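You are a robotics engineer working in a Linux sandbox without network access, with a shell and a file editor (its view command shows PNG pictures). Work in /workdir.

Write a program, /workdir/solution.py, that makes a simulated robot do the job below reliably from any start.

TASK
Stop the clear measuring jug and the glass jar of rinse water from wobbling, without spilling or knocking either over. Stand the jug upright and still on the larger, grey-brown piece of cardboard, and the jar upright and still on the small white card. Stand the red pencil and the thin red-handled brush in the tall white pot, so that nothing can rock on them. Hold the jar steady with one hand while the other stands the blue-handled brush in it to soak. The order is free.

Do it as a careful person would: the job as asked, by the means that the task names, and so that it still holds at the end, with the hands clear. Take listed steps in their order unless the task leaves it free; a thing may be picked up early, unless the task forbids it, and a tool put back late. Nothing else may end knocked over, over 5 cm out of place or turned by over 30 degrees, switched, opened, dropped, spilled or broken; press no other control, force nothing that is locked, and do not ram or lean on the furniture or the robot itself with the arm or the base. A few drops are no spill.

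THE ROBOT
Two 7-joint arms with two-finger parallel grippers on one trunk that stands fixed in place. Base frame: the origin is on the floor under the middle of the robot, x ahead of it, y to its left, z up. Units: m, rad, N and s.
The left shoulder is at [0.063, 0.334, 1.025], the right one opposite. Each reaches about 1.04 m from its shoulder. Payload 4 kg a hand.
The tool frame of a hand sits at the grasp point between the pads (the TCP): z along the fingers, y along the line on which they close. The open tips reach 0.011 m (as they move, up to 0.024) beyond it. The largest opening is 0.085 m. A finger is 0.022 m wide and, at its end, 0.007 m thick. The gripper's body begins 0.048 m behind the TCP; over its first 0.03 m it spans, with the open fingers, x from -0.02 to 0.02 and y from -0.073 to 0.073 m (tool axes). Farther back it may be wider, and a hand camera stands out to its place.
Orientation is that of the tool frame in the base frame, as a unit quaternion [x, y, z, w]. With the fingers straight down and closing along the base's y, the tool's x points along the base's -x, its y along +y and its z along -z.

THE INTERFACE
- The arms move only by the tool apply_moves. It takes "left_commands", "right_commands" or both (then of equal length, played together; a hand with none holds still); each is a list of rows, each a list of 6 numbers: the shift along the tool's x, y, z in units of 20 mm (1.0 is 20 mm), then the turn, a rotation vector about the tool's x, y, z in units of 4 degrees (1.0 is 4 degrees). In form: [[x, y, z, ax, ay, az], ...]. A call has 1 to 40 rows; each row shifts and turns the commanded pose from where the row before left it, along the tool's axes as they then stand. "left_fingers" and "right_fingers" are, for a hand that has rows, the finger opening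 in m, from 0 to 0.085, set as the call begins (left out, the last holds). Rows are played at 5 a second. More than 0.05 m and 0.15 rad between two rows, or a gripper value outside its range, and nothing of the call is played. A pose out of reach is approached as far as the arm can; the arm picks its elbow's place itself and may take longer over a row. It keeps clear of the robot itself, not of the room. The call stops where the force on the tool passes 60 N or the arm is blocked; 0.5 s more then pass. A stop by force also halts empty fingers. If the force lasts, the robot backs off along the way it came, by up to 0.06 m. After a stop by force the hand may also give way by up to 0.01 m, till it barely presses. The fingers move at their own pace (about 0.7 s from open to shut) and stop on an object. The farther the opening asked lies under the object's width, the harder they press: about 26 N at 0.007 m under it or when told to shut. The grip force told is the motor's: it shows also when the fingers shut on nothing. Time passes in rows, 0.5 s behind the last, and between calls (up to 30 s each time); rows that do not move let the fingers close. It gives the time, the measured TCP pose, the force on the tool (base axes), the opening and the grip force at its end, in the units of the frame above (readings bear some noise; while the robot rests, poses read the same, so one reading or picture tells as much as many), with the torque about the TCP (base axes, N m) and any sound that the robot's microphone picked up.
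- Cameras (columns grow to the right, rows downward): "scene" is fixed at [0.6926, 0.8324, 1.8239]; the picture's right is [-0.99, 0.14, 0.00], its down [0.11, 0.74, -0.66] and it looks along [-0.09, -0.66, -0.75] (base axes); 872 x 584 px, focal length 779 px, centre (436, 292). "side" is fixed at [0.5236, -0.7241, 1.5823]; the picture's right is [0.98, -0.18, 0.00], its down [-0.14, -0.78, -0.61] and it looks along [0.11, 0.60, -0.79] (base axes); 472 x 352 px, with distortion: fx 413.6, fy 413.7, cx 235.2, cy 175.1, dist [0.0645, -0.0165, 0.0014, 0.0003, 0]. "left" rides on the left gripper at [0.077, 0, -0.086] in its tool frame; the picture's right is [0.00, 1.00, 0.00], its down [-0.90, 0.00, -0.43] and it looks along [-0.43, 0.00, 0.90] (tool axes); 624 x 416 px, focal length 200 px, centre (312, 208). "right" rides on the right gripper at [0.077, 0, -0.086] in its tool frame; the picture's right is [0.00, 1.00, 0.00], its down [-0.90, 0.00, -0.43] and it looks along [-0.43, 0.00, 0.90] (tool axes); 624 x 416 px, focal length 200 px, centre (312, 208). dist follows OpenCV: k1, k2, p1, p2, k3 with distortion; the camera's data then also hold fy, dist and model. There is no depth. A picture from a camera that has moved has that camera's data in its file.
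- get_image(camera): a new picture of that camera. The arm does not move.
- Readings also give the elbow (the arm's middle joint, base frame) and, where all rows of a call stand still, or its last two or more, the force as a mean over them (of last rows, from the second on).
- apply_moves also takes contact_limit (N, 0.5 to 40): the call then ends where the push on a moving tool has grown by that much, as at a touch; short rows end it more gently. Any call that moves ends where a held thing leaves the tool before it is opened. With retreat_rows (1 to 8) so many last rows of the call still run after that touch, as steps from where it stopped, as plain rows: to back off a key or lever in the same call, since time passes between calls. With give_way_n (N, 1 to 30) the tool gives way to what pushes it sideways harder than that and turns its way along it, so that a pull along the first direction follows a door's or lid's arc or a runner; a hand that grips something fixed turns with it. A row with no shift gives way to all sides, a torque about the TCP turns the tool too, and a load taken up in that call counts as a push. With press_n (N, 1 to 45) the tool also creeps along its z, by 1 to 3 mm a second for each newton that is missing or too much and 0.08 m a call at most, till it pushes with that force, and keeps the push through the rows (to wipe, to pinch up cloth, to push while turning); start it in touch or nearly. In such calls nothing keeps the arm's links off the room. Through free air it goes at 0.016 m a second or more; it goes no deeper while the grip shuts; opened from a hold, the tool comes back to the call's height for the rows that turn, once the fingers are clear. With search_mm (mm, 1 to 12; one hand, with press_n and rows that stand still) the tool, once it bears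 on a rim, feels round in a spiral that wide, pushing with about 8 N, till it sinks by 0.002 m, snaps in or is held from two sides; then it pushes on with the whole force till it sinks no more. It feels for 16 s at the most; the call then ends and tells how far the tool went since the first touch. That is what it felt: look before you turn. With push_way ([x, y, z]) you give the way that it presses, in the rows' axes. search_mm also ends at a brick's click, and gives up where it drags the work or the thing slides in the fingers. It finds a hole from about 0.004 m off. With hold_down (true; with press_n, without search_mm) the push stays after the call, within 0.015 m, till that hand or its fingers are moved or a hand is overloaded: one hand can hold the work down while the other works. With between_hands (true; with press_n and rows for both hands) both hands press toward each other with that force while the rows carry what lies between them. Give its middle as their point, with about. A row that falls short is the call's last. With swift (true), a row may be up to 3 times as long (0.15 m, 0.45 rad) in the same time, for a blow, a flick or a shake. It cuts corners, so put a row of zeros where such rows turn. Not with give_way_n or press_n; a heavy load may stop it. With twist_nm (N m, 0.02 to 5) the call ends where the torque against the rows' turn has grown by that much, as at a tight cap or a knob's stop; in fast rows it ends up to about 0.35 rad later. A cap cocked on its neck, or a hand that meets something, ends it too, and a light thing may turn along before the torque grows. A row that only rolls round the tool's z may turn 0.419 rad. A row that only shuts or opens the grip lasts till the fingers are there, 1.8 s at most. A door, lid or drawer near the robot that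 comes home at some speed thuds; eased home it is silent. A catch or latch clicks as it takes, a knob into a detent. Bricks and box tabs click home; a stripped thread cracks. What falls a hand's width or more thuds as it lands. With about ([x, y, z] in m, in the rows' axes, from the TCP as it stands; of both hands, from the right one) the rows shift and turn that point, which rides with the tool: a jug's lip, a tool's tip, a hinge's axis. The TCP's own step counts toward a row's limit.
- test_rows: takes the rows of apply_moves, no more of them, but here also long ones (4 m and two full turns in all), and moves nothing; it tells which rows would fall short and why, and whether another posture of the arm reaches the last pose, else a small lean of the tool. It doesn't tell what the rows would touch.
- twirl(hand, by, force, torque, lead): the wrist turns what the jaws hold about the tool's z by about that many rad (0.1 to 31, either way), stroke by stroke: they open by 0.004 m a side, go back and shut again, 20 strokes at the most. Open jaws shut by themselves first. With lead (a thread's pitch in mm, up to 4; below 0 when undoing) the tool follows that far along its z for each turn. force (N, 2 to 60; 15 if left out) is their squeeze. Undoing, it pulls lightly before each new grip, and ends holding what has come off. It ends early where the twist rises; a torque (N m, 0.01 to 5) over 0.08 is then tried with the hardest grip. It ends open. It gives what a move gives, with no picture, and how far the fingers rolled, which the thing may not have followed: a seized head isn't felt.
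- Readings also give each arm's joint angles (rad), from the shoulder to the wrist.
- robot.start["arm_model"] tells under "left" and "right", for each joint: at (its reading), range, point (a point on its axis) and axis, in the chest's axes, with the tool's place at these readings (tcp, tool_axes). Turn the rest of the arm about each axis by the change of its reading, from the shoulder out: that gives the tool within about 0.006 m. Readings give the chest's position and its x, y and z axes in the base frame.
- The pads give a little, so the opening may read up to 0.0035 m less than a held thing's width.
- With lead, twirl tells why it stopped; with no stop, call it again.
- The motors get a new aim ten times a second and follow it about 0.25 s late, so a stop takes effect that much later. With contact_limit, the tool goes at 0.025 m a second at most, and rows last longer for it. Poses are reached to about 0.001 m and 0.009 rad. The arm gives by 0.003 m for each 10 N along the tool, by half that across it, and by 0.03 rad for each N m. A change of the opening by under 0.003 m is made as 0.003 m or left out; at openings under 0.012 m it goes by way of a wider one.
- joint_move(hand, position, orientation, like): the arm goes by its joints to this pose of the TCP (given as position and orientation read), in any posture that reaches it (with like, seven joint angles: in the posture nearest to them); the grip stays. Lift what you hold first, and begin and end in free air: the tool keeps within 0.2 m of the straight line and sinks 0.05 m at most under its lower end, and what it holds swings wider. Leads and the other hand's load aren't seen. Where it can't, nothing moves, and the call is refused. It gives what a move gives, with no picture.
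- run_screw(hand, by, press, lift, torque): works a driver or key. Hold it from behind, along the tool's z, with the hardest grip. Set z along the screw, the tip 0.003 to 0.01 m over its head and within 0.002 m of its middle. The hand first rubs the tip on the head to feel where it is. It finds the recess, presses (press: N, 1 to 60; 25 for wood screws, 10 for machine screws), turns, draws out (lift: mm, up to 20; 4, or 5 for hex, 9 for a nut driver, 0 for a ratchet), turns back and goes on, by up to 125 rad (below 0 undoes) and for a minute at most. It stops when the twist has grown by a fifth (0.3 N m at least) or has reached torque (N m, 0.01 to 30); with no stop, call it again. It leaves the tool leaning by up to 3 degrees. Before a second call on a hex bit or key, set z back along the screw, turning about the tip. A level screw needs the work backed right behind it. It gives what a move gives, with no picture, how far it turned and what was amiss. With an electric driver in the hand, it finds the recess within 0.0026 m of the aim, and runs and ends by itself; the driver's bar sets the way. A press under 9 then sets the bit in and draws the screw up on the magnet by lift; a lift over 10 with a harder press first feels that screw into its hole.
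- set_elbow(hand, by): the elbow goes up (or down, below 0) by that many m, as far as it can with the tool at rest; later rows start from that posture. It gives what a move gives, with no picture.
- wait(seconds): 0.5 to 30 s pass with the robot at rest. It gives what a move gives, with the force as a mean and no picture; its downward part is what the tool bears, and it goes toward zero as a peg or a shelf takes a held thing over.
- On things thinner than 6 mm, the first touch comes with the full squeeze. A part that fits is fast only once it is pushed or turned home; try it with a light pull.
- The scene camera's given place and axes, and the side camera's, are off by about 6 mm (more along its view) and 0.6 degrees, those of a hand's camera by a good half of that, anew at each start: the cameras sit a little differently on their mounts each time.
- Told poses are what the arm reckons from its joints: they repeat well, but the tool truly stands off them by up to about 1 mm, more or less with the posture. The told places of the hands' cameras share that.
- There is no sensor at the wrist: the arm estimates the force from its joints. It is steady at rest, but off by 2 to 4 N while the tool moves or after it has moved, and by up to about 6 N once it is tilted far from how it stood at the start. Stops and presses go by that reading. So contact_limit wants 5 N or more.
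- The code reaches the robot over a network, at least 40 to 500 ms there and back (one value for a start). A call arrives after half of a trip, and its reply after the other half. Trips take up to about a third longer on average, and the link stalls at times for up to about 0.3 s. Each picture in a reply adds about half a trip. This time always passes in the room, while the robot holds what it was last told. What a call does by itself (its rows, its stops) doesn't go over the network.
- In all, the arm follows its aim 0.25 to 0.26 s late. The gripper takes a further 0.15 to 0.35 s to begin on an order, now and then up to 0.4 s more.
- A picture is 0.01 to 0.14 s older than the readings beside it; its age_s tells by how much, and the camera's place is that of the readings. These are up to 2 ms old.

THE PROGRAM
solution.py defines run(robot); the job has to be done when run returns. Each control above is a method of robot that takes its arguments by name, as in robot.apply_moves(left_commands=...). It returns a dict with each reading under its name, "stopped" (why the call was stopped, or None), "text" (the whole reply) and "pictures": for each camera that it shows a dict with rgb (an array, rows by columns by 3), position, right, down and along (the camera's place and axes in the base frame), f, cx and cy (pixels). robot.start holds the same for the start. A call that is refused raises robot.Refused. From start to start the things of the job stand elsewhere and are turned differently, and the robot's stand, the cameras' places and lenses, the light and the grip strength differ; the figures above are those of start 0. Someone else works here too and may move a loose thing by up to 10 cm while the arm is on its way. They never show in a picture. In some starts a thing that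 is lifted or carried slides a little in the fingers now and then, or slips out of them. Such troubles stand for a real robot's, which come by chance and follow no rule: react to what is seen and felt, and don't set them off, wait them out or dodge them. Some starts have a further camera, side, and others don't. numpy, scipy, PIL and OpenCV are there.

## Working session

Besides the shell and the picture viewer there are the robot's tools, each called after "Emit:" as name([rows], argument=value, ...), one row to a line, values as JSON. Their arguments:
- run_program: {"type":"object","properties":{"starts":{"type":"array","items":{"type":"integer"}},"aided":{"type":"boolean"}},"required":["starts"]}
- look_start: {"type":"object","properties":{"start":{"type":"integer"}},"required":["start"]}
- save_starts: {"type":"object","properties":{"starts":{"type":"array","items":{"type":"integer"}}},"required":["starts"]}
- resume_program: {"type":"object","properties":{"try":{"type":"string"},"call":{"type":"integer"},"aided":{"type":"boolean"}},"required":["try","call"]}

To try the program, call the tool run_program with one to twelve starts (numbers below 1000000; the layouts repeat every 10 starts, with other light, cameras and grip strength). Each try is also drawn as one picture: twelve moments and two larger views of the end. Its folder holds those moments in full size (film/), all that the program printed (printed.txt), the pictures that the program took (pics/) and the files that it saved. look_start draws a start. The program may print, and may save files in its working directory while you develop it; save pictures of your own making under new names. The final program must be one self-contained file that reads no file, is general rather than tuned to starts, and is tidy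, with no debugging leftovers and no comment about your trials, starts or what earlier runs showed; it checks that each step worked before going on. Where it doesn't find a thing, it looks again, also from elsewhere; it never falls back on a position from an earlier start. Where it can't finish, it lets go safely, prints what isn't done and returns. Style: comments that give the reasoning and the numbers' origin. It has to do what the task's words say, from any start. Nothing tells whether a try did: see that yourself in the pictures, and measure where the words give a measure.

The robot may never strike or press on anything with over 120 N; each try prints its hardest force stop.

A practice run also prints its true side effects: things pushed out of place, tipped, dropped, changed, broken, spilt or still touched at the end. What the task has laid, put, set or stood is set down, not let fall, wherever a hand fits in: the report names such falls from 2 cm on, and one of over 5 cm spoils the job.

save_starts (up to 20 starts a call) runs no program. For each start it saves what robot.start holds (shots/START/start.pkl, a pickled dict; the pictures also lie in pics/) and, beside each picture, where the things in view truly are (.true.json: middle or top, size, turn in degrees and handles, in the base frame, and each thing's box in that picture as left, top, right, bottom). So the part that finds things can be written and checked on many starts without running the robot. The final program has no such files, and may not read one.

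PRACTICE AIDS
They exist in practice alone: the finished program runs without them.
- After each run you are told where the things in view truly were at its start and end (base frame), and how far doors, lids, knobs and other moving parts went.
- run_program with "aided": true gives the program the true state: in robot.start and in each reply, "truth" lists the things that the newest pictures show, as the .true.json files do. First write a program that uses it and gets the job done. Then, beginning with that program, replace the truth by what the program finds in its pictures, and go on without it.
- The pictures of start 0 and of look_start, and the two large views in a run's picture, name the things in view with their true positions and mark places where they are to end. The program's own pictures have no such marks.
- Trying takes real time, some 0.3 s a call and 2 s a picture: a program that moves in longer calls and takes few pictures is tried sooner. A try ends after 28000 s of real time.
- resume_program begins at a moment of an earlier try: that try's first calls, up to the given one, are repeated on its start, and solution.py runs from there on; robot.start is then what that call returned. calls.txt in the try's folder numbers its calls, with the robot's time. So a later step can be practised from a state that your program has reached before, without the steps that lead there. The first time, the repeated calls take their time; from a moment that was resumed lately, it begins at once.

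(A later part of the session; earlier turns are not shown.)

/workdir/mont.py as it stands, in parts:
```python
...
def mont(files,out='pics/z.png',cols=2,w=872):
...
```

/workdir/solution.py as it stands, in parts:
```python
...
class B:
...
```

View /workdir/pics/z.png

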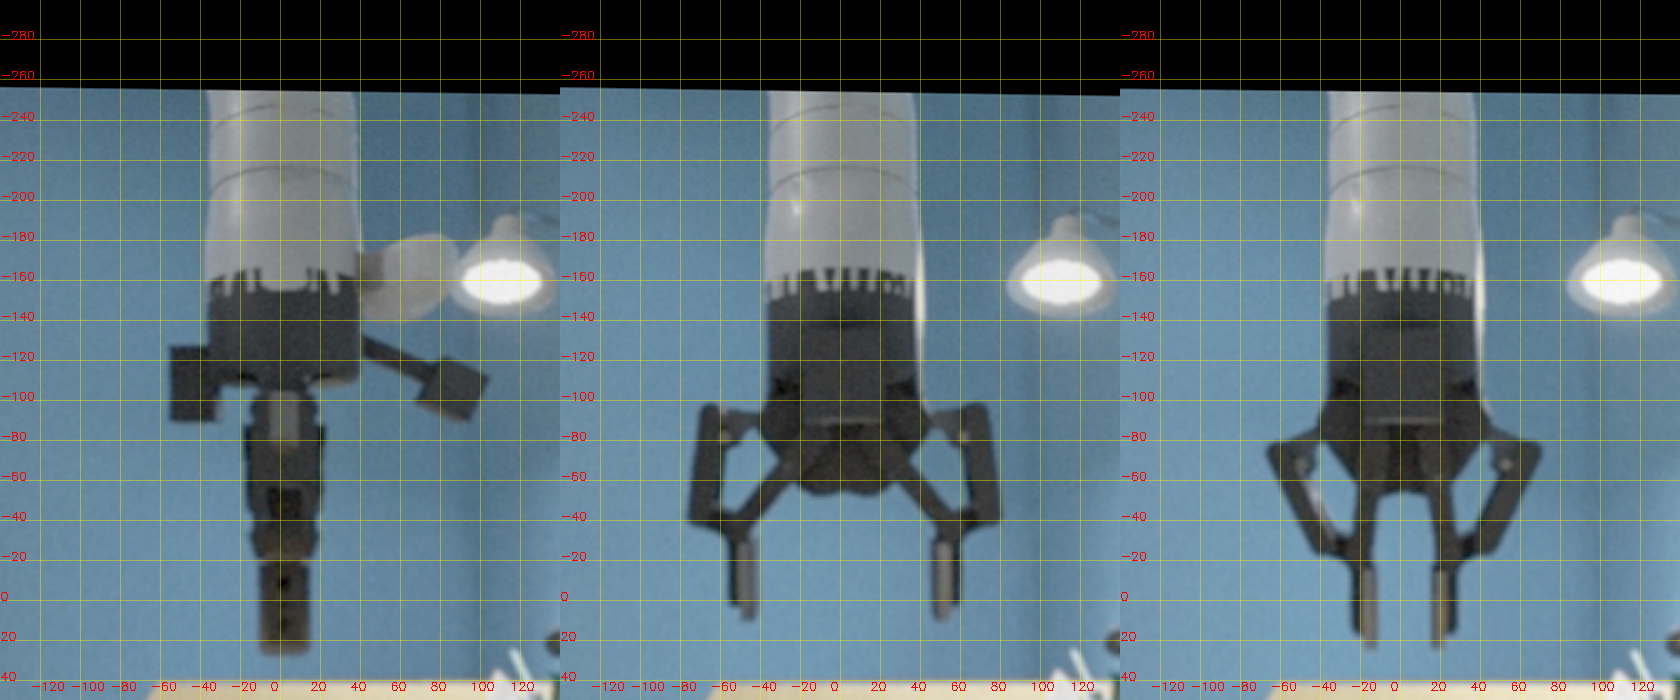

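```bash
mkdir -p /workdir/src && cd /workdir && cat > src/a_head.py <<'E'
"""Steady the jug and the jar, put the pencil and the thin brush away, soak the blue brush."""
import itertools

import cv2
import numpy as np
from scipy import ndimage
from scipy.optimize import least_squares, minimize
from scipy.sparse.csgraph import dijkstra
from scipy.spatial import cKDTree
from scipy.spatial.transform import Rotation

UP = np.array([0.0, 0.0, 1.0])


class Setback(Exception):
    """A step did not work out; the scene has to be looked at afresh."""


# ---------------------------------------------------------------- geometry
# A pose is a 4 x 4 matrix in the base frame. Lengths are in m, angles in degrees unless
# they are joint angles or rotation vectors.

def unit(v):
    return v / np.linalg.norm(v, axis=-1, keepdims=True)


def heading(degrees):
    """The level unit vector(s) at that angle from the base's x."""
    a = np.radians(degrees)
    return np.stack([np.cos(a), np.sin(a), np.zeros_like(a)], axis=-1)


def bearing(v):
    return np.degrees(np.arctan2(v[1], v[0]))


def angle_between(a, b):
    return np.degrees(np.arccos(np.clip(unit(a) @ unit(b), -1, 1)))


def pose(position, rotation=np.eye(3)):
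    T = np.eye(4)
    T[:3, :3], T[:3, 3] = rotation, position
    return T


def frame(position, x, z):
    """The pose with this z axis whose x axis is as near to x as can be."""
    z = unit(z)
    y = unit(np.cross(z, x))
    return pose(position, np.column_stack([np.cross(y, z), y, z]))


def aimed(position, azimuth, pitch):
    """A tool pose with the camera uppermost and the fingers pitched that far below level."""
    h, p = heading(azimuth), np.radians(pitch)
    return frame(position, h * np.sin(p) + UP * np.cos(p), h * np.cos(p) - UP * np.sin(p))


def shifted(T, by):
    return pose(T[:3, 3] + by, T[:3, :3])


def backed(T, distance):
    """The tool pose drawn back along its fingers."""
    return shifted(T, -distance * T[:3, 2])


def transform(T, points):
    """Points (n, 3) taken through one pose or through a stack of them."""
    return points @ np.swapaxes(T[..., :3, :3], -1, -2) + T[..., None, :3, 3]


def blend(A, B, share):
    """The pose that share of the way from A to B; A and B may be stacks."""
    turn = Rotation.from_matrix(np.swapaxes(A[..., :3, :3], -1, -2) @ B[..., :3, :3]).as_rotvec()
    T = A + share * (B - A)
    T[..., :3, :3] = A[..., :3, :3] @ Rotation.from_rotvec(share * turn).as_matrix()
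    return T


def gap(A, B):
    """Distance (m) and turn (rad) between two poses."""
    return (np.linalg.norm(A[:3, 3] - B[:3, 3]),
            Rotation.from_matrix(A[:3, :3].T @ B[:3, :3]).magnitude())


def ring(radius, height, count=36):
    return heading(np.arange(count) * 360 / count) * radius + UP * height

E
cat > src/b_arm.py <<'E'

# ---------------------------------------------------------------- the arms

OPEN = 0.085
# Elbow up and the camera facing away from the shoulder: the middle of every joint's range.
REST = np.array([0.0, 0.6, 0.0, 1.5, 0.0, 0.8, 0.0])


def finger_reach(opening):
    """How far the tips stand beyond the TCP. They swing on 57 mm links, from 11 mm when
    open to 24 mm when shut."""
    return 0.024 - 0.057 * (1 - np.sqrt(1 - (opening / 0.114 - 0.087) ** 2))


def hand_balls(opening):
    """Balls (x, y, z, radius in the tool frame) round the hand as one hand's camera shows
    the other. The first four are the finger pads."""
    y, z = opening / 2, finger_reach(opening)
    paired = [(0, y + 0.005, z - 0.011, 0.011), (0, y + 0.006, z - 0.028, 0.012),
              (0, y + 0.016, z - 0.052, 0.019), (0, 0.050 + y / 5, -0.078, 0.019),
              (0, 0.018, -0.074, 0.024), (0.058, 0.028, -0.158, 0.024)]
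    balls = [(x, side * y, z, r) for x, y, z, r in paired for side in (1, -1)]
    balls += [(0.084, 0, -0.104, 0.022), (0.055, 0, -0.125, 0.02), (-0.036, 0, -0.106, 0.028)]
    balls += [(0, 0, z, 0.042) for z in np.arange(-0.12, -0.33, -0.04)]
    return np.array(balls)


class Arm:
    """One arm: its readings, its kinematic model and its moves."""

    def __init__(self, robot, name, readings):
        self.robot, self.name, self.readings = robot, name, readings
        self.side = 1 if name == "left" else -1
        model, chest = robot.start["arm_model"][name], np.array(robot.start["chest position"])
        self.zero = np.array(model["at"])
        self.low, self.high = np.array(model["range"]).T
        self.points, self.axes = np.array(model["point"]) + chest, unit(np.array(model["axis"]))
        axes = np.array(model["tool_axes"])
        self.tool_at_zero = frame(np.array(model["tcp"]) + chest, axes[0], axes[2])
        self.load = np.zeros((0, 4))   # balls round the thing in the hand, in the tool frame

    @property
    def joints(self):
        return np.array(self.readings[self.name + "_joint angles"])

    @property
    def pose(self):
        turn = Rotation.from_quat(self.readings[self.name + "_orientation"])
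        return pose(self.readings[self.name + "_position"], turn.as_matrix())

    @property
    def opening(self):
        return self.readings[self.name + "_width"]

    # -- model; q is a stack (n, 7) of postures

    def forward(self, q):
        """Tool poses, and the point and axis of every joint."""
        R, t = np.tile(np.eye(3), (len(q), 1, 1)), np.zeros((len(q), 3))
        points, axes = [], []
        for i in range(7):
            points.append(R @ self.points[i] + t)
            axes.append(R @ self.axes[i])
            R = R @ Rotation.from_rotvec((q[:, i, None] - self.zero[i]) * self.axes[i]).as_matrix()
            t = points[-1] - R @ self.points[i]
        T = np.tile(np.eye(4), (len(q), 1, 1))
        T[:, :3, :3], T[:, :3, 3] = R, t
        return T @ self.tool_at_zero, np.stack(points, 1), np.stack(axes, 1)

    def solve(self, targets, q, steps, rest=None):
        """Damped least squares from q to the target poses, the spare joint drawn towards
        rest. Gives the postures and what they miss by (m; a turn counts on a 0.3 m lever)."""
        for step in range(steps):
            T, points, axes = self.forward(q)
            turn = Rotation.from_matrix(targets[:, :3, :3] @ np.swapaxes(T[:, :3, :3], 1, 2))
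            error = np.hstack([targets[:, :3, 3] - T[:, :3, 3], 0.3 * turn.as_rotvec()])
            Jt = np.concatenate([np.cross(axes, T[:, None, :3, 3] - points), 0.3 * axes], axis=2)
            J = np.swapaxes(Jt, 1, 2)
            pull = 0.2 * (rest - q) if rest is not None and step < steps - 8 else np.zeros_like(q)
            wanted = error[..., None] - J @ pull[..., None]
            dq = pull + (Jt @ np.linalg.solve(J @ Jt + 1e-4 * np.eye(6), wanted))[..., 0]
            dq /= np.maximum(1, np.abs(dq).max(axis=1, keepdims=True) / 0.3)
            q = np.clip(q + dq, self.low, self.high)
        return q, np.linalg.norm(error, axis=1)

    def balls(self, q, opening, load=None):
        """Centres (n, k, 3) and radii (k) of balls round hand, load, forearm and upper arm."""
        T, points, _ = self.forward(q)
        hand = np.vstack([hand_balls(opening), self.load if load is None else load])
        share = np.linspace(0, 1, 7)[:, None]
        links = [points[:, None, a] * (1 - share) + points[:, None, b] * share
                 for a, b in ((5, 3), (3, 1))]
        return (np.concatenate([transform(T, hand[:, :3])] + links, axis=1),
                np.concatenate([hand[:, 3], np.full(7, 0.05), np.full(7, 0.055)]))

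    # -- moves

    def note(self, reply):
        self.readings.update(reply)
        return reply["stopped"]

    def rows(self, target, speed):
        """Rows for a straight move that starts and ends softly, so that water stays calm."""
        start = self.pose
        distance, turn = gap(start, target)
        # 5 rows a second; a cosine ramp peaks at pi / 2 times its mean speed.
        count = int(np.clip(np.ceil(5 * np.pi / 2 * max(distance, 0.2 * turn) / speed), 2, 40))
        shares = (1 - np.cos(np.linspace(0, np.pi, count + 1))) / 2
        poses = [blend(start, target, share) for share in shares]
        steps = [np.linalg.inv(a) @ b for a, b in zip(poses, poses[1:])]
        return [(s[:3, 3] / 0.02).tolist()
                + (Rotation.from_matrix(s[:3, :3]).as_rotvec(degrees=True) / 4).tolist() for s in steps]

    def play(self, rows, **options):
        return self.note(self.robot.apply_moves(**{self.name + "_commands": rows}, **options))

    def move(self, target, speed=0.12):
        """A straight move through free air."""
        stopped = self.play(self.rows(target, speed))
        distance, turn = gap(self.pose, target)
        if stopped or distance > 0.008 or turn > 0.05:
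            raise Setback(f"the {self.name} hand did not get there: {stopped or 'out of reach'}")

    def feel(self, target, force=6.0):
        """A slow straight move that ends at a touch; tells whether it did. The force reading
        wanders by up to 4 N on the move, so less than 6 N would stop it in free air."""
        return bool(self.play(self.rows(target, 0.02), contact_limit=force))

    def fingers(self, opening):
        """Set the opening and wait the 1.5 s that the slowest gripper takes."""
        self.play([[0.0] * 6] * 6, **{self.name + "_fingers": float(opening)})
        return self.opening

    def swing(self, q):
        """Go to a posture by the joints, in legs so short that each is a plain joint move."""
        start = self.joints
        legs = int(np.ceil(np.abs(q - start).max() / 1.2))
        for leg in range(1, legs + 1):
            via = start + (q - start) * leg / legs
            T = self.forward(via[None])[0][0]
            try:
                stopped = self.note(self.robot.joint_move(
                    hand=self.name, position=T[:3, 3].tolist(), like=via.tolist(),
                    orientation=Rotation.from_matrix(T[:3, :3]).as_quat().tolist()))
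            except self.robot.Refused as refusal:
                stopped = str(refusal)
            if stopped:
                raise Setback(f"the {self.name} arm did not get there: {stopped}")

E
cat > dev/survey_only.py <<'E'
import pickle
def run(robot):
    rd=dict(robot.start)
    arms={n:Arm(robot,n,rd) for n in ('left','right')}
    log=[]
    def rec(n,rep):
        log.append(dict(cam=n,pic=rep['pictures'][n],tool=arms[n].pose,q={k:a.joints for k,a in arms.items()},w={k:a.opening for k,a in arms.items()},truth=rep.get('truth')))
    def snap(n):
        rep=robot.get_image(camera=n); rd.update(rep); rec(n,rep)
    def go(a,T):
        q,e=a.solve(T[None],REST[None],50,REST)
        try: a.swing(q[0])
        except Setback as ex: print(ex,e,T[:3,3])
    for n in arms: rec(n,robot.start)
    for a in arms.values(): go(a,aimed([0.42,0.40*a.side,1.12],0,75)); snap(a.name)
    tr={t['name']:t for t in robot.start['truth']}
    for n,a in arms.items():
        for x,y,z,p in ((0.50,0.13,1.06,80),(0.76,0.13,1.06,65),(0.68,0.38,1.06,75)):
            go(a,aimed([x,y*a.side,z],0,p)); snap(n)
        if n=='left':
            c=np.array(tr['measuring jug']['centre'])
            go(a,aimed([c[0]-0.01,c[1]+0.04,0.98],-90,85)); snap(n)
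            go(a,aimed([c[0]-0.05,c[1]+0.02,0.96],-90,80)); snap(n)
        else:
            c=np.array(tr['rinse jar']['centre'])
            go(a,aimed([c[0]-0.05,c[1],0.93],0,60)); snap(n)
            c=np.array(tr['brush pot']['centre'])
            go(a,aimed([c[0]-0.03,c[1],1.0],0,80)); snap(n)
        go(a,aimed([0.42,0.40*a.side,1.12],0,75))
    pickle.dump(dict(log=log,start={k:v for k,v in robot.start.items() if k!='pictures'}),open('log.pkl','wb'))
E
cat src/a_head.py src/b_arm.py dev/survey_only.py > solution.py
```

```text
(no output)
```

Emit:
run_program(starts=[0,1,2,3,4,5,6,7,8,9], aided=true)

```text
start 0: the program ran to its end; ended at 47 s after 28 calls; force stops 0; side effects: none; picture: runs/006_start0/film.png
truly, at the start (base frame, m): measuring jug middle [0.539, -0.015, 0.829], turned -90.0 degrees; cardboard test panel middle [0.509, 0.177, 0.751], turned -164.0 degrees; rinse jar middle [0.725, -0.18, 0.792], turned -90.0 degrees; white name card middle [0.822, -0.031, 0.751], turned 148.0 degrees; pencil middle [0.55, 0.0, 0.754], turned -90.0 degrees; brush pot middle [0.546, -0.443, 0.812], turned 65.0 degrees; round paint brush middle [0.69, -0.184, 0.753], turned -90.0 degrees; flat paint brush middle [0.678, 0.214, 0.754], turned -81.0 degrees
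truly, at the end (base frame, m): measuring jug middle [0.539, -0.015, 0.829], turned -90.0 degrees; cardboard test panel middle [0.509, 0.177, 0.751], turned -164.0 degrees; rinse jar middle [0.725, -0.18, 0.792], turned -90.0 degrees; white name card middle [0.822, -0.031, 0.751], turned 148.0 degrees; pencil middle [0.55, 0.0, 0.754], turned -90.0 degrees; brush pot middle [0.546, -0.443, 0.812], turned 65.0 degrees; round paint brush middle [0.69, -0.184, 0.753], turned -90.0 degrees; flat paint brush middle [0.678, 0.214, 0.754], turned -81.0 degrees
truly, parts that move: gun turret turns from 0 (shut) to 70 (open) degrees: -0 at the start, -0 to -0 on the way, -0 at the end; dryer switch slides from 0 (shut) to 22 (open) mm: -0 at the start, -0 to -0 on the way, -0 at the end; glue gun trigger slides from 0 (shut) to 11 (open) mm: -0 at the start, -0 to -0 on the way, -0 at the end

start 1: the program ran to its end; ended at 49 s after 29 calls; force stops 0; side effects: none; picture: runs/006_start1/film.png
truly, at the start (base frame, m): measuring jug middle [0.489, -0.065, 0.829], turned -90.0 degrees; cardboard test panel middle [0.429, 0.111, 0.751], turned 175.0 degrees; rinse jar middle [0.675, -0.23, 0.792], turned -90.0 degrees; white name card middle [0.729, -0.044, 0.751], turned 4.0 degrees; pencil middle [0.5, -0.05, 0.754], turned -90.0 degrees; brush pot middle [0.444, -0.339, 0.812], turned 29.0 degrees; round paint brush middle [0.64, -0.234, 0.753], turned -90.0 degrees; flat paint brush middle [0.586, 0.23, 0.754], turned 101.0 degrees
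truly, at the end (base frame, m): measuring jug middle [0.489, -0.065, 0.829], turned -90.0 degrees; cardboard test panel middle [0.429, 0.111, 0.751], turned 175.0 degrees; rinse jar middle [0.675, -0.23, 0.792], turned -90.0 degrees; white name card middle [0.729, -0.044, 0.751], turned 4.0 degrees; pencil middle [0.5, -0.05, 0.754], turned -90.0 degrees; brush pot middle [0.444, -0.339, 0.812], turned 29.0 degrees; round paint brush middle [0.64, -0.234, 0.753], turned -90.0 degrees; flat paint brush middle [0.586, 0.23, 0.754], turned 101.0 degrees; red flag middle [0.784, 0.262, 0.938], turned -96.0 degrees; shot glass of paint middle [0.679, 0.324, 0.775], turned -90.0 degrees
truly, parts that move: dryer switch slides from 0 (shut) to 22 (open) mm: -0 at the start, -0 to -0 on the way, -0 at the end; gun turret turns from 0 (shut) to 70 (open) degrees: -0 at the start, -0 to -0 on the way, -0 at the end

start 2: the program ran to its end; ended at 48 s after 28 calls; force stops 0; side effects: none; picture: runs/006_start2/film.png
truly, at the start (base frame, m): measuring jug middle [0.439, -0.015, 0.829], turned -90.0 degrees; cardboard test panel middle [0.433, 0.36, 0.751], turned -112.0 degrees; rinse jar middle [0.625, -0.18, 0.792], turned -90.0 degrees; white name card middle [0.845, 0.018, 0.751], turned -146.0 degrees; pencil middle [0.45, 0.0, 0.754], turned -90.0 degrees; brush pot middle [0.483, -0.443, 0.812], turned 75.0 degrees; round paint brush middle [0.59, -0.184, 0.753], turned -90.0 degrees; flat paint brush middle [0.623, 0.096, 0.754], turned -90.0 degrees; red flag middle [0.734, 0.312, 0.938], turned -96.0 degrees
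truly, at the end (base frame, m): measuring jug middle [0.439, -0.015, 0.829], turned -90.0 degrees; cardboard test panel middle [0.433, 0.36, 0.751], turned -112.0 degrees; rinse jar middle [0.625, -0.18, 0.792], turned -90.0 degrees; white name card middle [0.845, 0.018, 0.751], turned -146.0 degrees; pencil middle [0.45, 0.0, 0.754], turned -90.0 degrees; brush pot middle [0.483, -0.443, 0.812], turned 75.0 degrees; round paint brush middle [0.59, -0.184, 0.753], turned -90.0 degrees; flat paint brush middle [0.623, 0.096, 0.754], turned -90.0 degrees; red flag middle [0.734, 0.312, 0.938], turned -96.0 degrees; shot glass of paint middle [0.629, 0.374, 0.775], turned -90.0 degrees; gun turret middle [0.743, 0.421, 0.849], turned to -0.0 degrees (shut 0.0, open 70.0); dryer switch middle [0.715, -0.416, 0.8], slid to -0.0 (shut 0.0, open 0.022)
truly, parts that move: gun turret turns from 0 (shut) to 70 (open) degrees: -0 at the start, -0 to -0 on the way, -0 at the end; dryer switch slides from 0 (shut) to 22 (open) mm: -0 at the start, -0 to -0 on the way, -0 at the end; glue gun trigger slides from 0 (shut) to 11 (open) mm: -0 at the start, -0 to -0 on the way, -0 at the end

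start 3: the program ran to its end; ended at 51 s after 28 calls; force stops 0; side effects: none; picture: runs/006_start3/film.png
truly, at the start (base frame, m): measuring jug middle [0.539, 0.035, 0.829], turned -90.0 degrees; cardboard test panel middle [0.528, 0.265, 0.751], turned 23.0 degrees; rinse jar middle [0.725, -0.13, 0.792], turned -90.0 degrees; white name card middle [0.953, 0.044, 0.751], turned -6.0 degrees; pencil middle [0.55, 0.05, 0.754], turned -90.0 degrees; brush pot middle [0.502, -0.258, 0.812], turned -68.0 degrees; round paint brush middle [0.69, -0.134, 0.753], turned -90.0 degrees; flat paint brush middle [0.71, 0.236, 0.754], turned 83.0 degrees
truly, at the end (base frame, m): measuring jug middle [0.539, 0.035, 0.829], turned -90.0 degrees; cardboard test panel middle [0.528, 0.265, 0.751], turned 23.0 degrees; rinse jar middle [0.725, -0.13, 0.792], turned -90.0 degrees; white name card middle [0.953, 0.044, 0.751], turned -6.0 degrees; pencil middle [0.55, 0.05, 0.754], turned -90.0 degrees; brush pot middle [0.502, -0.258, 0.812], turned -68.0 degrees; round paint brush middle [0.69, -0.134, 0.753], turned -90.0 degrees; flat paint brush middle [0.71, 0.236, 0.754], turned 83.0 degrees
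truly, parts that move: gun turret turns from 0 (shut) to 70 (open) degrees: -0 at the start, -0 to -0 on the way, -0 at the end; dryer switch slides from 0 (shut) to 22 (open) mm: -0 at the start, -0 to -0 on the way, -0 at the end; glue gun trigger slides from 0 (shut) to 11 (open) mm: -0 at the start, -0 to -0 on the way, -0 at the end; glue gun switch slides from 0 (shut) to 12 (open) mm: 0 at the start, 0 to 0 on the way, 0 at the end

start 4: the program ran to its end; ended at 59 s after 28 calls; force stops 0; side effects: none; picture: runs/006_start4/film.png
truly, at the start (base frame, m): measuring jug middle [0.489, -0.015, 0.829], turned -90.0 degrees; cardboard test panel middle [0.443, 0.335, 0.751], turned 18.0 degrees; rinse jar middle [0.675, -0.18, 0.792], turned -90.0 degrees; white name card middle [0.895, -0.022, 0.751], turned -100.0 degrees; pencil middle [0.5, 0.0, 0.754], turned -90.0 degrees; brush pot middle [0.424, -0.29, 0.812], turned -86.0 degrees; round paint brush middle [0.64, -0.184, 0.753], turned -90.0 degrees; flat paint brush middle [0.623, 0.379, 0.754], turned 97.0 degrees; red flag middle [0.784, 0.312, 0.938], turned -96.0 degrees
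truly, at the end (base frame, m): measuring jug middle [0.489, -0.015, 0.829], turned -90.0 degrees; cardboard test panel middle [0.443, 0.335, 0.751], turned 18.0 degrees; rinse jar middle [0.675, -0.18, 0.792], turned -90.0 degrees; white name card middle [0.895, -0.022, 0.751], turned -100.0 degrees; pencil middle [0.5, 0.0, 0.754], turned -90.0 degrees; brush pot middle [0.424, -0.29, 0.812], turned -86.0 degrees; round paint brush middle [0.64, -0.184, 0.753], turned -90.0 degrees; flat paint brush middle [0.623, 0.379, 0.754], turned 97.0 degrees; red flag middle [0.784, 0.312, 0.938], turned -96.0 degrees; shot glass of paint middle [0.679, 0.374, 0.775], turned -90.0 degrees
truly, parts that move: gun turret turns from 0 (shut) to 70 (open) degrees: -0 at the start, -0 to -0 on the way, -0 at the end; dryer switch slides from 0 (shut) to 22 (open) mm: -0 at the start, -0 to -0 on the way, -0 at the end; glue gun switch slides from 0 (shut) to 12 (open) mm: 0 at the start, 0 to 0 on the way, 0 at the end

start 5: the program ran to its end; ended at 50 s after 28 calls; force stops 0; side effects: none; picture: runs/006_start5/film.png
truly, at the start (base frame, m): measuring jug middle [0.489, -0.065, 0.829], turned -90.0 degrees; cardboard test panel middle [0.494, 0.315, 0.751], turned 65.0 degrees; rinse jar middle [0.675, -0.23, 0.792], turned -90.0 degrees; white name card middle [0.633, -0.067, 0.751], turned -171.0 degrees; pencil middle [0.5, -0.05, 0.754], turned -90.0 degrees; brush pot middle [0.458, -0.448, 0.812], turned 139.0 degrees; round paint brush middle [0.64, -0.234, 0.753], turned -90.0 degrees; flat paint brush middle [0.65, 0.114, 0.754], turned 100.0 degrees
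truly, at the end (base frame, m): measuring jug middle [0.489, -0.065, 0.829], turned -90.0 degrees; cardboard test panel middle [0.494, 0.315, 0.751], turned 65.0 degrees; rinse jar middle [0.675, -0.23, 0.792], turned -90.0 degrees; white name card middle [0.633, -0.067, 0.751], turned -171.0 degrees; pencil middle [0.5, -0.05, 0.754], turned -90.0 degrees; brush pot middle [0.458, -0.448, 0.812], turned 139.0 degrees; round paint brush middle [0.64, -0.234, 0.753], turned -90.0 degrees; flat paint brush middle [0.65, 0.114, 0.754], turned 100.0 degrees; red flag middle [0.784, 0.262, 0.938], turned -96.0 degrees; shot glass of paint middle [0.679, 0.324, 0.775], turned -90.0 degrees
truly, parts that move: gun turret turns from 0 (shut) to 70 (open) degrees: -0 at the start, -0 to -0 on the way, -0 at the end; dryer switch slides from 0 (shut) to 22 (open) mm: -0 at the start, -0 to -0 on the way, -0 at the end; top desk drawer slides from 0 (shut) to 360 (open) mm: 0 at the start, 0 to 0 on the way, 0 at the end

start 6: the program ran to its end; ended at 50 s after 29 calls; force stops 0; side effects: none; picture: runs/006_start6/film.png
truly, at the start (base frame, m): measuring jug middle [0.539, -0.015, 0.829], turned -90.0 degrees; cardboard test panel middle [0.501, 0.202, 0.751], turned 167.0 degrees; rinse jar middle [0.725, -0.18, 0.792], turned -90.0 degrees; white name card middle [0.78, -0.026, 0.751], turned -171.0 degrees; pencil middle [0.55, 0.0, 0.754], turned -90.0 degrees; brush pot middle [0.646, -0.369, 0.812], turned -23.0 degrees; round paint brush middle [0.69, -0.184, 0.753], turned -90.0 degrees; flat paint brush middle [0.645, 0.312, 0.754], turned 95.0 degrees
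truly, at the end (base frame, m): measuring jug middle [0.539, -0.015, 0.829], turned -90.0 degrees; cardboard test panel middle [0.501, 0.202, 0.751], turned 167.0 degrees; rinse jar middle [0.725, -0.18, 0.792], turned -90.0 degrees; white name card middle [0.78, -0.026, 0.751], turned -171.0 degrees; pencil middle [0.55, 0.0, 0.754], turned -90.0 degrees; brush pot middle [0.646, -0.369, 0.812], turned -23.0 degrees; round paint brush middle [0.69, -0.184, 0.753], turned -90.0 degrees; flat paint brush middle [0.645, 0.312, 0.754], turned 95.0 degrees
truly, parts that move: gun turret turns from 0 (shut) to 70 (open) degrees: -0 at the start, -0 to -0 on the way, -0 at the end; dryer switch slides from 0 (shut) to 22 (open) mm: -0 at the start, -0 to -0 on the way, -0 at the end; glue gun trigger slides from 0 (shut) to 11 (open) mm: -0 at the start, -0 to -0 on the way, -0 at the end

start 7: the program ran to its end; ended at 53 s after 28 calls; force stops 0; side effects: none; picture: runs/006_start7/film.png
truly, at the start (base frame, m): measuring jug middle [0.439, -0.065, 0.829], turned -90.0 degrees; cardboard test panel middle [0.409, 0.115, 0.751], turned -172.0 degrees; rinse jar middle [0.625, -0.23, 0.792], turned -90.0 degrees; white name card middle [0.762, -0.024, 0.751], turned 175.0 degrees; pencil middle [0.45, -0.05, 0.754], turned -90.0 degrees; brush pot middle [0.474, -0.358, 0.812], turned -99.0 degrees; round paint brush middle [0.59, -0.234, 0.753], turned -90.0 degrees; flat paint brush middle [0.547, 0.133, 0.754], turned 106.0 degrees; red flag middle [0.734, 0.262, 0.938], turned -96.0 degrees; red paint pot cap middle [0.71, -0.265, 0.798], turned -90.0 degrees; red paint pot middle [0.71, -0.265, 0.775], turned -90.0 degrees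; dryer switch middle [0.715, -0.466, 0.8], slid to -0.0 (shut 0.0, open 0.022); shot glass of paint middle [0.629, 0.324, 0.775], turned -90.0 degrees
truly, at the end (base frame, m): measuring jug middle [0.439, -0.065, 0.829], turned -90.0 degrees; cardboard test panel middle [0.409, 0.115, 0.751], turned -172.0 degrees; rinse jar middle [0.625, -0.23, 0.792], turned -90.0 degrees; white name card middle [0.762, -0.024, 0.751], turned 175.0 degrees; pencil middle [0.45, -0.05, 0.754], turned -90.0 degrees; brush pot middle [0.474, -0.358, 0.812], turned -99.0 degrees; round paint brush middle [0.59, -0.234, 0.753], turned -90.0 degrees; flat paint brush middle [0.547, 0.133, 0.754], turned 106.0 degrees; red flag middle [0.734, 0.262, 0.938], turned -96.0 degrees; shot glass of paint middle [0.629, 0.324, 0.775], turned -90.0 degrees; gun turret middle [0.743, 0.371, 0.849], turned to -0.0 degrees (shut 0.0, open 70.0); dryer switch middle [0.715, -0.466, 0.8], slid to -0.0 (shut 0.0, open 0.022)
truly, parts that move: dryer switch slides from 0 (shut) to 22 (open) mm: -0 at the start, -0 to -0 on the way, -0 at the end; gun turret turns from 0 (shut) to 70 (open) degrees: -0 at the start, -0 to -0 on the way, -0 at the end

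start 8: the program ran to its end; ended at 50 s after 29 calls; force stops 0; side effects: none; picture: runs/006_start8/film.png
truly, at the start (base frame, m): measuring jug middle [0.489, -0.015, 0.829], turned -90.0 degrees; cardboard test panel middle [0.419, 0.207, 0.751], turned 76.0 degrees; rinse jar middle [0.675, -0.18, 0.792], turned -90.0 degrees; white name card middle [0.845, -0.044, 0.751], turned 129.0 degrees; pencil middle [0.5, 0.0, 0.754], turned -90.0 degrees; brush pot middle [0.41, -0.37, 0.812], turned 34.0 degrees; round paint brush middle [0.64, -0.184, 0.753], turned -90.0 degrees; flat paint brush middle [0.636, 0.117, 0.754], turned 103.0 degrees; red flag middle [0.784, 0.312, 0.938], turned -96.0 degrees
truly, at the end (base frame, m): measuring jug middle [0.489, -0.015, 0.829], turned -90.0 degrees; cardboard test panel middle [0.419, 0.207, 0.751], turned 76.0 degrees; rinse jar middle [0.675, -0.18, 0.792], turned -90.0 degrees; white name card middle [0.845, -0.044, 0.751], turned 129.0 degrees; pencil middle [0.5, 0.0, 0.754], turned -90.0 degrees; brush pot middle [0.41, -0.37, 0.812], turned 34.0 degrees; round paint brush middle [0.64, -0.184, 0.753], turned -90.0 degrees; flat paint brush middle [0.636, 0.117, 0.754], turned 103.0 degrees; red flag middle [0.784, 0.312, 0.938], turned -96.0 degrees; shot glass of paint middle [0.679, 0.374, 0.775], turned -90.0 degrees
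truly, parts that move: gun turret turns from 0 (shut) to 70 (open) degrees: -0 at the start, -0 to -0 on the way, -0 at the end; dryer switch slides from 0 (shut) to 22 (open) mm: -0 at the start, -0 to -0 on the way, -0 at the end; glue gun switch slides from 0 (shut) to 12 (open) mm: 0 at the start, 0 to 0 on the way, 0 at the end

start 9: the program ran to its end; ended at 53 s after 28 calls; force stops 0; side effects: none; picture: runs/006_start9/film.png
truly, at the start (base frame, m): measuring jug middle [0.439, -0.015, 0.829], turned -90.0 degrees; cardboard test panel middle [0.4, 0.25, 0.751], turned 98.0 degrees; rinse jar middle [0.625, -0.18, 0.792], turned -90.0 degrees; white name card middle [0.804, -0.058, 0.751], turned -86.0 degrees; pencil middle [0.45, 0.0, 0.754], turned -90.0 degrees; brush pot middle [0.532, -0.265, 0.812], turned -99.0 degrees; round paint brush middle [0.59, -0.184, 0.753], turned -90.0 degrees; flat paint brush middle [0.626, 0.033, 0.754], turned 16.0 degrees; red flag middle [0.734, 0.312, 0.938], turned -96.0 degrees; empty shot glass middle [0.69, -0.125, 0.775], turned -90.0 degrees
truly, at the end (base frame, m): measuring jug middle [0.41, -0.011, 0.826], turned -92.0 degrees; cardboard test panel middle [0.4, 0.25, 0.751], turned 98.0 degrees; rinse jar middle [0.625, -0.18, 0.792], turned -90.0 degrees; white name card middle [0.804, -0.058, 0.751], turned -86.0 degrees; pencil middle [0.45, 0.0, 0.754], turned -90.0 degrees; brush pot middle [0.532, -0.265, 0.812], turned -99.0 degrees; round paint brush middle [0.59, -0.184, 0.753], turned -90.0 degrees; flat paint brush middle [0.626, 0.033, 0.754], turned 16.0 degrees; red flag middle [0.734, 0.312, 0.938], turned -96.0 degrees; shot glass of paint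 middle [0.629, 0.374, 0.775], turned -90.0 degrees; gun turret middle [0.743, 0.421, 0.849], turned to -0.0 degrees (shut 0.0, open 70.0); dryer switch middle [0.715, -0.416, 0.8], slid to -0.0 (shut 0.0, open 0.022)
truly, parts that move: gun turret turns from 0 (shut) to 70 (open) degrees: -0 at the start, -0 to -0 on the way, -0 at the end; dryer switch slides from 0 (shut) to 22 (open) mm: -0 at the start, -0 to -0 on the way, -0 at the end
```

```bash
cd /workdir; cat > dev/data.py <<'E'
import pickle,sys,numpy as np,cv2
sys.path.insert(0,'/workdir')
def load(run): return pickle.load(open(f'/workdir/runs/{run}/log.pkl','rb'))
E
python3 - <<'E'
import sys; sys.path.insert(0,'dev')
from data import *; from mont import mont
L=load('006_start9')['log']
for e in L: print(e['cam'],e['tool'][:3,3].round(2),[ (t['centre'],t['tilt']) for t in e['truth'] if t['name']=='measuring jug'])
mont([e['pic']['rgb'][...,::-1].copy() for e in L[2:]],cols=3,w=600)
E
```

```text
left [0.45 0.08 1.07] [([0.439, -0.015, 0.829], 8)]
right [ 0.33 -0.18  1.19] [([0.439, -0.015, 0.829], 8)]
left [0.42 0.4  1.12] [([0.439, -0.015, 0.829], 8)]
right [ 0.42 -0.4   1.12] [([0.439, -0.015, 0.829], 8)]
left [0.5  0.13 1.06] [([0.439, -0.015, 0.829], 8)]
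left [0.76 0.13 1.06] [([0.439, -0.015, 0.829], 8)]
left [0.68 0.38 1.06] [([0.439, -0.015, 0.829], 8)]
left [0.43 0.03 0.98] [([0.439, -0.015, 0.829], 8)]
left [0.39 0.01 0.96] [([0.41, -0.011, 0.826], 5)]
right [ 0.5  -0.13  1.06] [([0.41, -0.011, 0.826], 5)]
right [ 0.76 -0.13  1.06] [([0.41, -0.011, 0.826], 5)]
right [ 0.68 -0.38  1.06] [([0.41, -0.011, 0.826], 5)]
right [ 0.57 -0.18  0.93] [([0.41, -0.011, 0.826], 5)]
right [ 0.5  -0.27  1.  ] [([0.41, -0.011, 0.826], 5)]
```

View /workdir/pics/z.png

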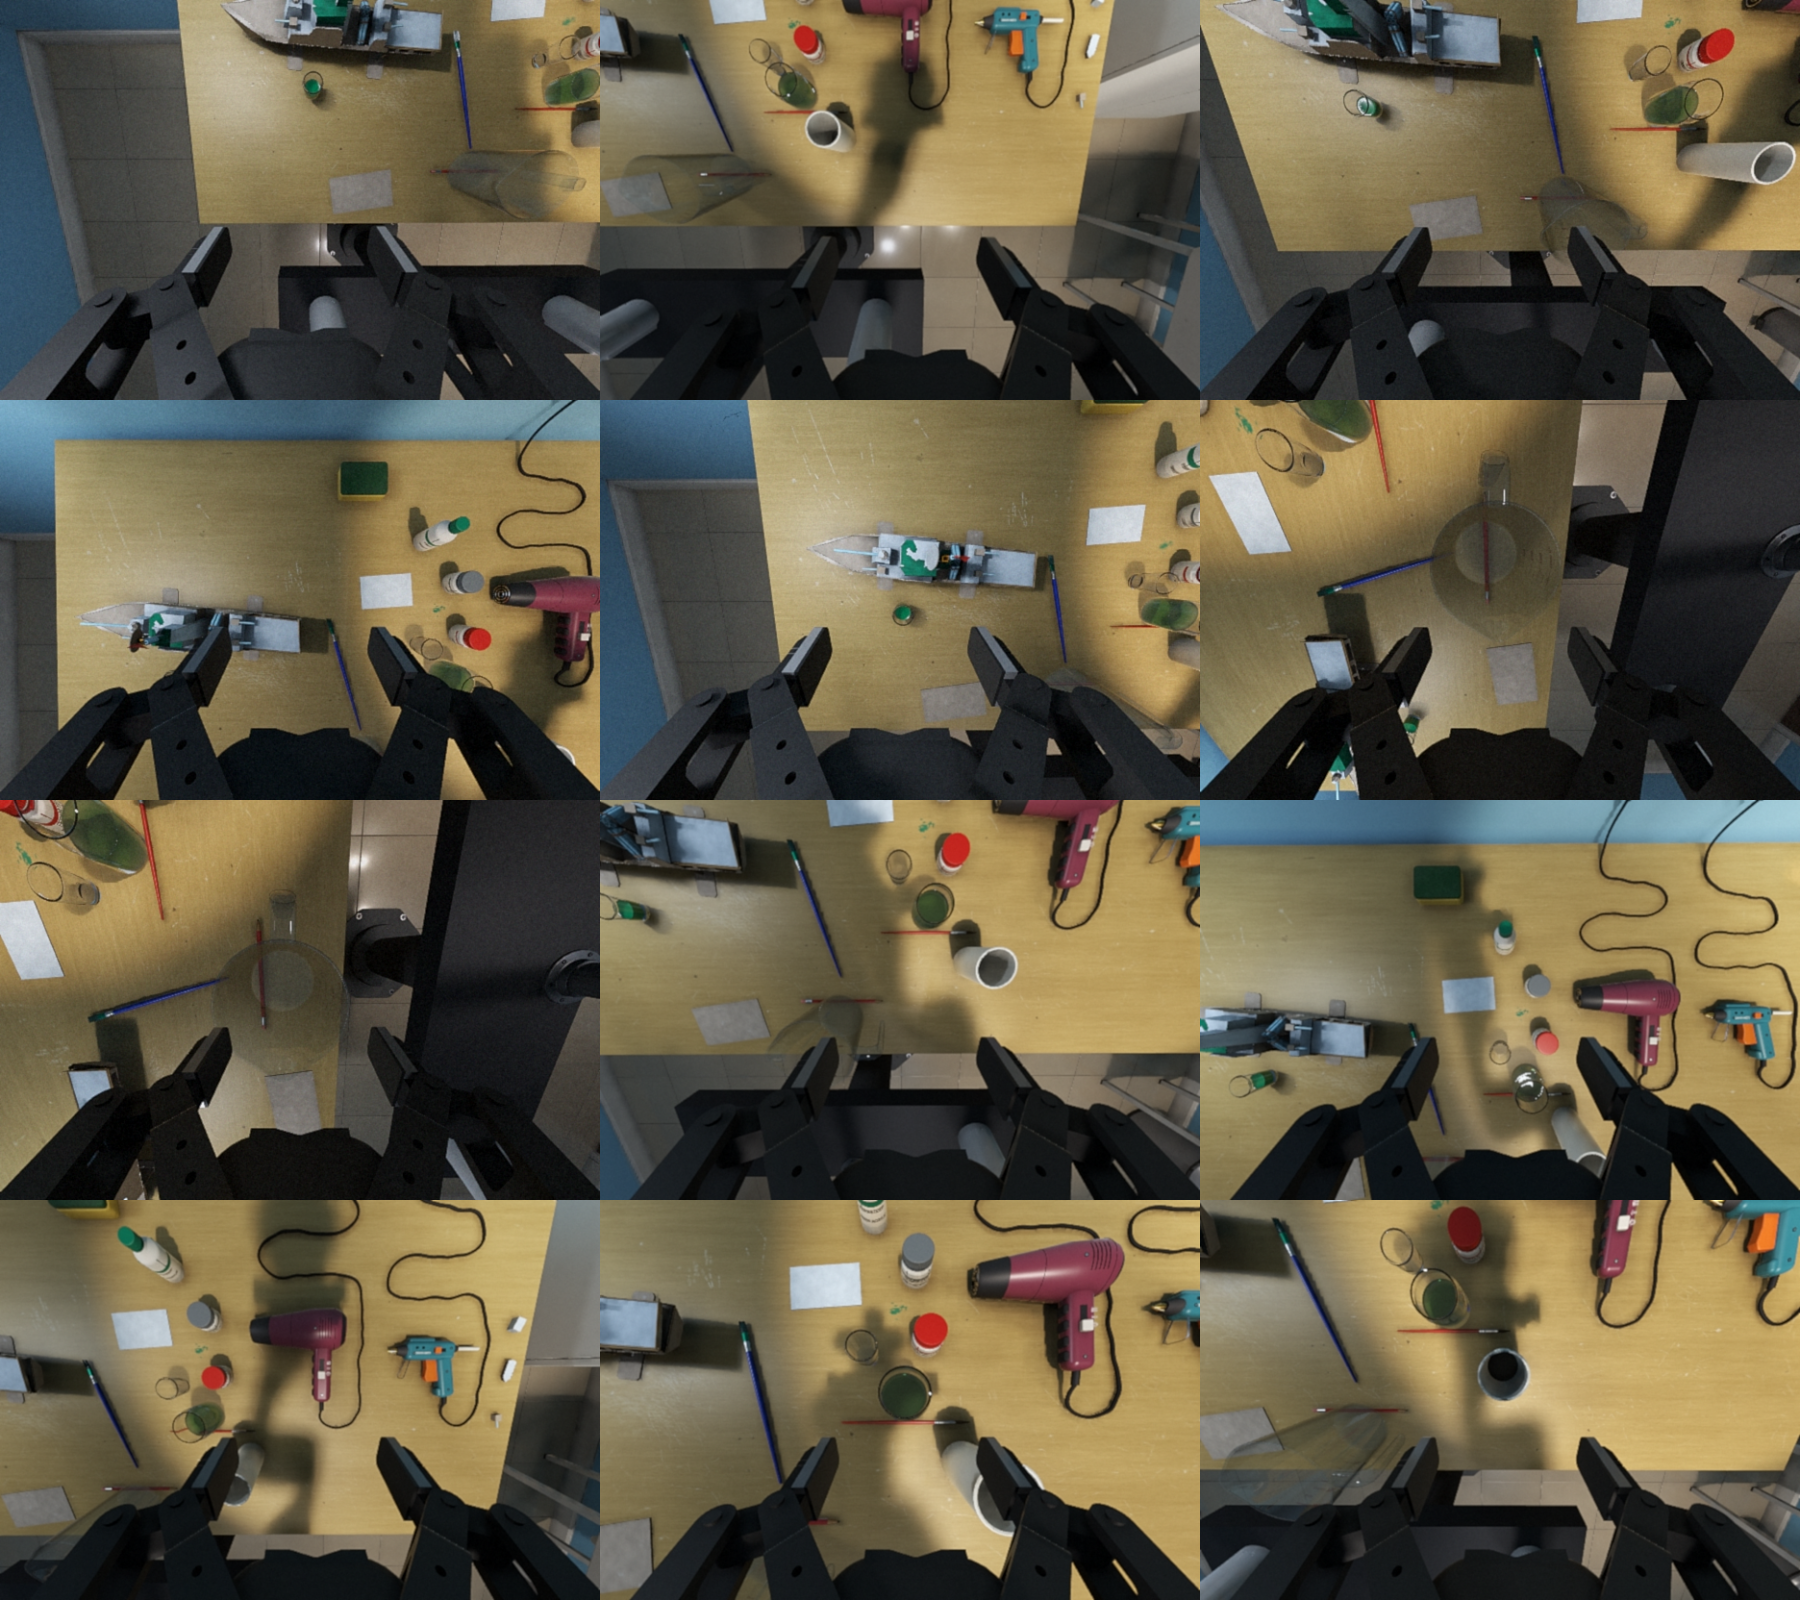

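```bash
cd /workdir; cat > src/c_view.py <<'E'

# ---------------------------------------------------------------- pictures

def sample(image, pixels):
    """The image read between its pixels, at positions (..., 2)."""
    flat = pixels.reshape(-1, 2).astype(np.float32)
    grid = np.pad(flat, ((0, -len(flat) % 1024), (0, 0))).reshape(-1, 1024, 2)   # remap wants 2-D
    values = cv2.remap(image, grid, None, cv2.INTER_LINEAR, borderMode=cv2.BORDER_REPLICATE)
    return values.reshape(-1, *image.shape[2:])[:len(flat)].reshape(pixels.shape[:-1] + image.shape[2:])


def blur(image, sigma):
    return cv2.GaussianBlur(image, (0, 0), sigma)


def climb(score, start, steps, rounds=5):
    """The best of score (stacks of parameter rows -> values) near start, by a pattern search
    whose steps halve."""
    best, steps = np.array(start, float), np.array(steps, float)
    moves = np.array(list(itertools.product((0, -1, 1), repeat=len(best))))
    moves = moves[np.abs(moves).sum(axis=1) <= 2]
    for _ in range(rounds):
        for _ in range(12):
            values = score(best + moves * steps)
            if values.argmax() == 0:
                break
            best = best + moves[values.argmax()] * steps
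        steps /= 2
    return best, float(values.max())


def grid(*axes):
    return np.stack(np.meshgrid(*axes, indexing="ij"), axis=-1)


def mount_error(pictures, tool, opening):
    """How far a hand's camera sits from its told place, in the tool frame. The open finger
    pads (22 mm wide, 7 mm thick) are dark and colourless against the yellow wood, and their
    outline is where the camera's true place says. tool is the pose for the last picture."""
    rgb = np.mean([p["rgb"] for p in pictures], axis=0).astype(np.float32)
    yellow = blur(rgb[..., :2].mean(axis=2) - rgb[..., 2], 0.7)
    told = pictures[-1]
    y, z = opening / 2, 0.011
    corners = np.array([(0.011, y + 0.007, z - 0.005), (0.011, y + 0.007, z), (0.011, y, z),
                        (-0.011, y, z), (-0.011, y, z - 0.033)])
    outward = np.array([(0, 1, 0), (0, 0, 1), (0, -1, 0), (0, -1, 0)]) * 0.0007
    outward[2] += (0, 0, 0.0007)
    share = np.linspace(0.15, 0.85, 8)[:, None]
    edge = np.vstack([a + share * (b - a) for a, b in zip(corners, corners[1:])])
    outward = np.repeat(outward, len(share), axis=0)
    edge, outward = (np.vstack([v, v * (1, -1, 1)]) for v in (edge, outward))

    def contrast(errors):
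        outer, inner = (sample(yellow, project(told, transform(tool, edge + sign * outward - errors[:, None]))[0])
                        for sign in (1, -1))
        return np.cbrt(outer - inner).mean(axis=1)

    errors = grid(*[np.arange(-0.010, 0.0101, 0.0007)] * 3).reshape(-1, 3)   # three times the told error
    return climb(contrast, errors[contrast(errors).argmax()], [0.0004] * 3, 3)[0]


def project(camera, points):
    """Pixel positions and depths of points (..., 3)."""
    axes = np.array([camera["right"], camera["down"], camera["along"]], np.float32)
    local = (points - camera["position"]).astype(np.float32) @ axes.T
    depth = np.maximum(local[..., 2], 1e-3)
    centre = np.float32([camera["cx"] - 0.5, camera["cy"] - 0.5])   # of pixel middles
    return local[..., :2] * (np.float32(camera["f"]) / depth[..., None]) + centre, depth

E
cat > dev/t_cal.py <<'E'
from data import *
exec(open('/workdir/src/a_head.py').read()+open('/workdir/src/b_arm.py').read()+open('/workdir/src/c_view.py').read())
ims=[]
for s in range(10):
    L=load(f'006_start{s}')['log']
    for h in ('left','right'):
        E=[e for e in L if e['cam']==h][:5]
        err=mount_error([e['pic'] for e in E],E[-1]['tool'],E[-1]['w'][h])
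        print(s,h,(err*1000).round(1))
        if s in(0,1,9):
            im=np.mean([e['pic']['rgb'] for e in E],0)[...,::-1]; im=(255*(im/255)**0.7).astype('u1')
            k=7; im=cv2.resize(im,None,fx=k,fy=k,interpolation=cv2.INTER_CUBIC)
            y,z=E[-1]['w'][h]/2,0.011
            c=np.array([(0.011, y + 0.007, z - 0.005), (0.011, y + 0.007, z), (0.011, y, z),(-0.011, y, z), (-0.011, y, z - 0.033)])
            cr=[]
            for sg in(-1,1):
                uv=project(E[-1]['pic'],transform(E[-1]['tool'],c*(1,sg,1)-err))[0]
                cv2.polylines(im,[((uv+.5)*k).astype('i4')],False,(0,0,255),1)
                u,v=(uv[2]*k).astype(int); cr.append(im[v-60:v+500,u-140:u+140])
            ims.append(np.hstack(cr))
cv2.imwrite('/workdir/pics/z.png',np.vstack([np.hstack(ims[:3]),np.hstack(ims[3:])]))
E
cd dev; time python3 t_cal.py | paste - -
```

```text
0 left [3.1 3.1 3.1]	0 right [-0.1  1.1  2.9]
1 left [-0.2 -1.5  4.2]	1 right [-0.6  4.5  9.5]
2 left [ 0.9 -2.8  0.8]	2 right [ 6.5 -3.3  0.9]
3 left [ 4.6 -2.7 -1.8]	3 right [-0.   0.9  0.1]
4 left [-2.9 -6.1  4.6]	4 right [-4.  -2.4  9.5]
5 left [1.  3.  7.7]	5 right [-3.  -2.1  3.1]
6 left [-1.3  0.4  7.8]	6 right [-0.7  1.7  2.7]
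7 left [-0.7  1.6  1.5]	7 right [-3.6  2.5  2. ]
8 left [-1.1  3.   6.9]	8 right [-1.1 -5.5  4.4]
9 left [-4.7 -0.   2.7]	9 right [-0.1 -3.8  6.9]
real	0m5.476s
user	0m4.667s
sys	0m0.949s
```

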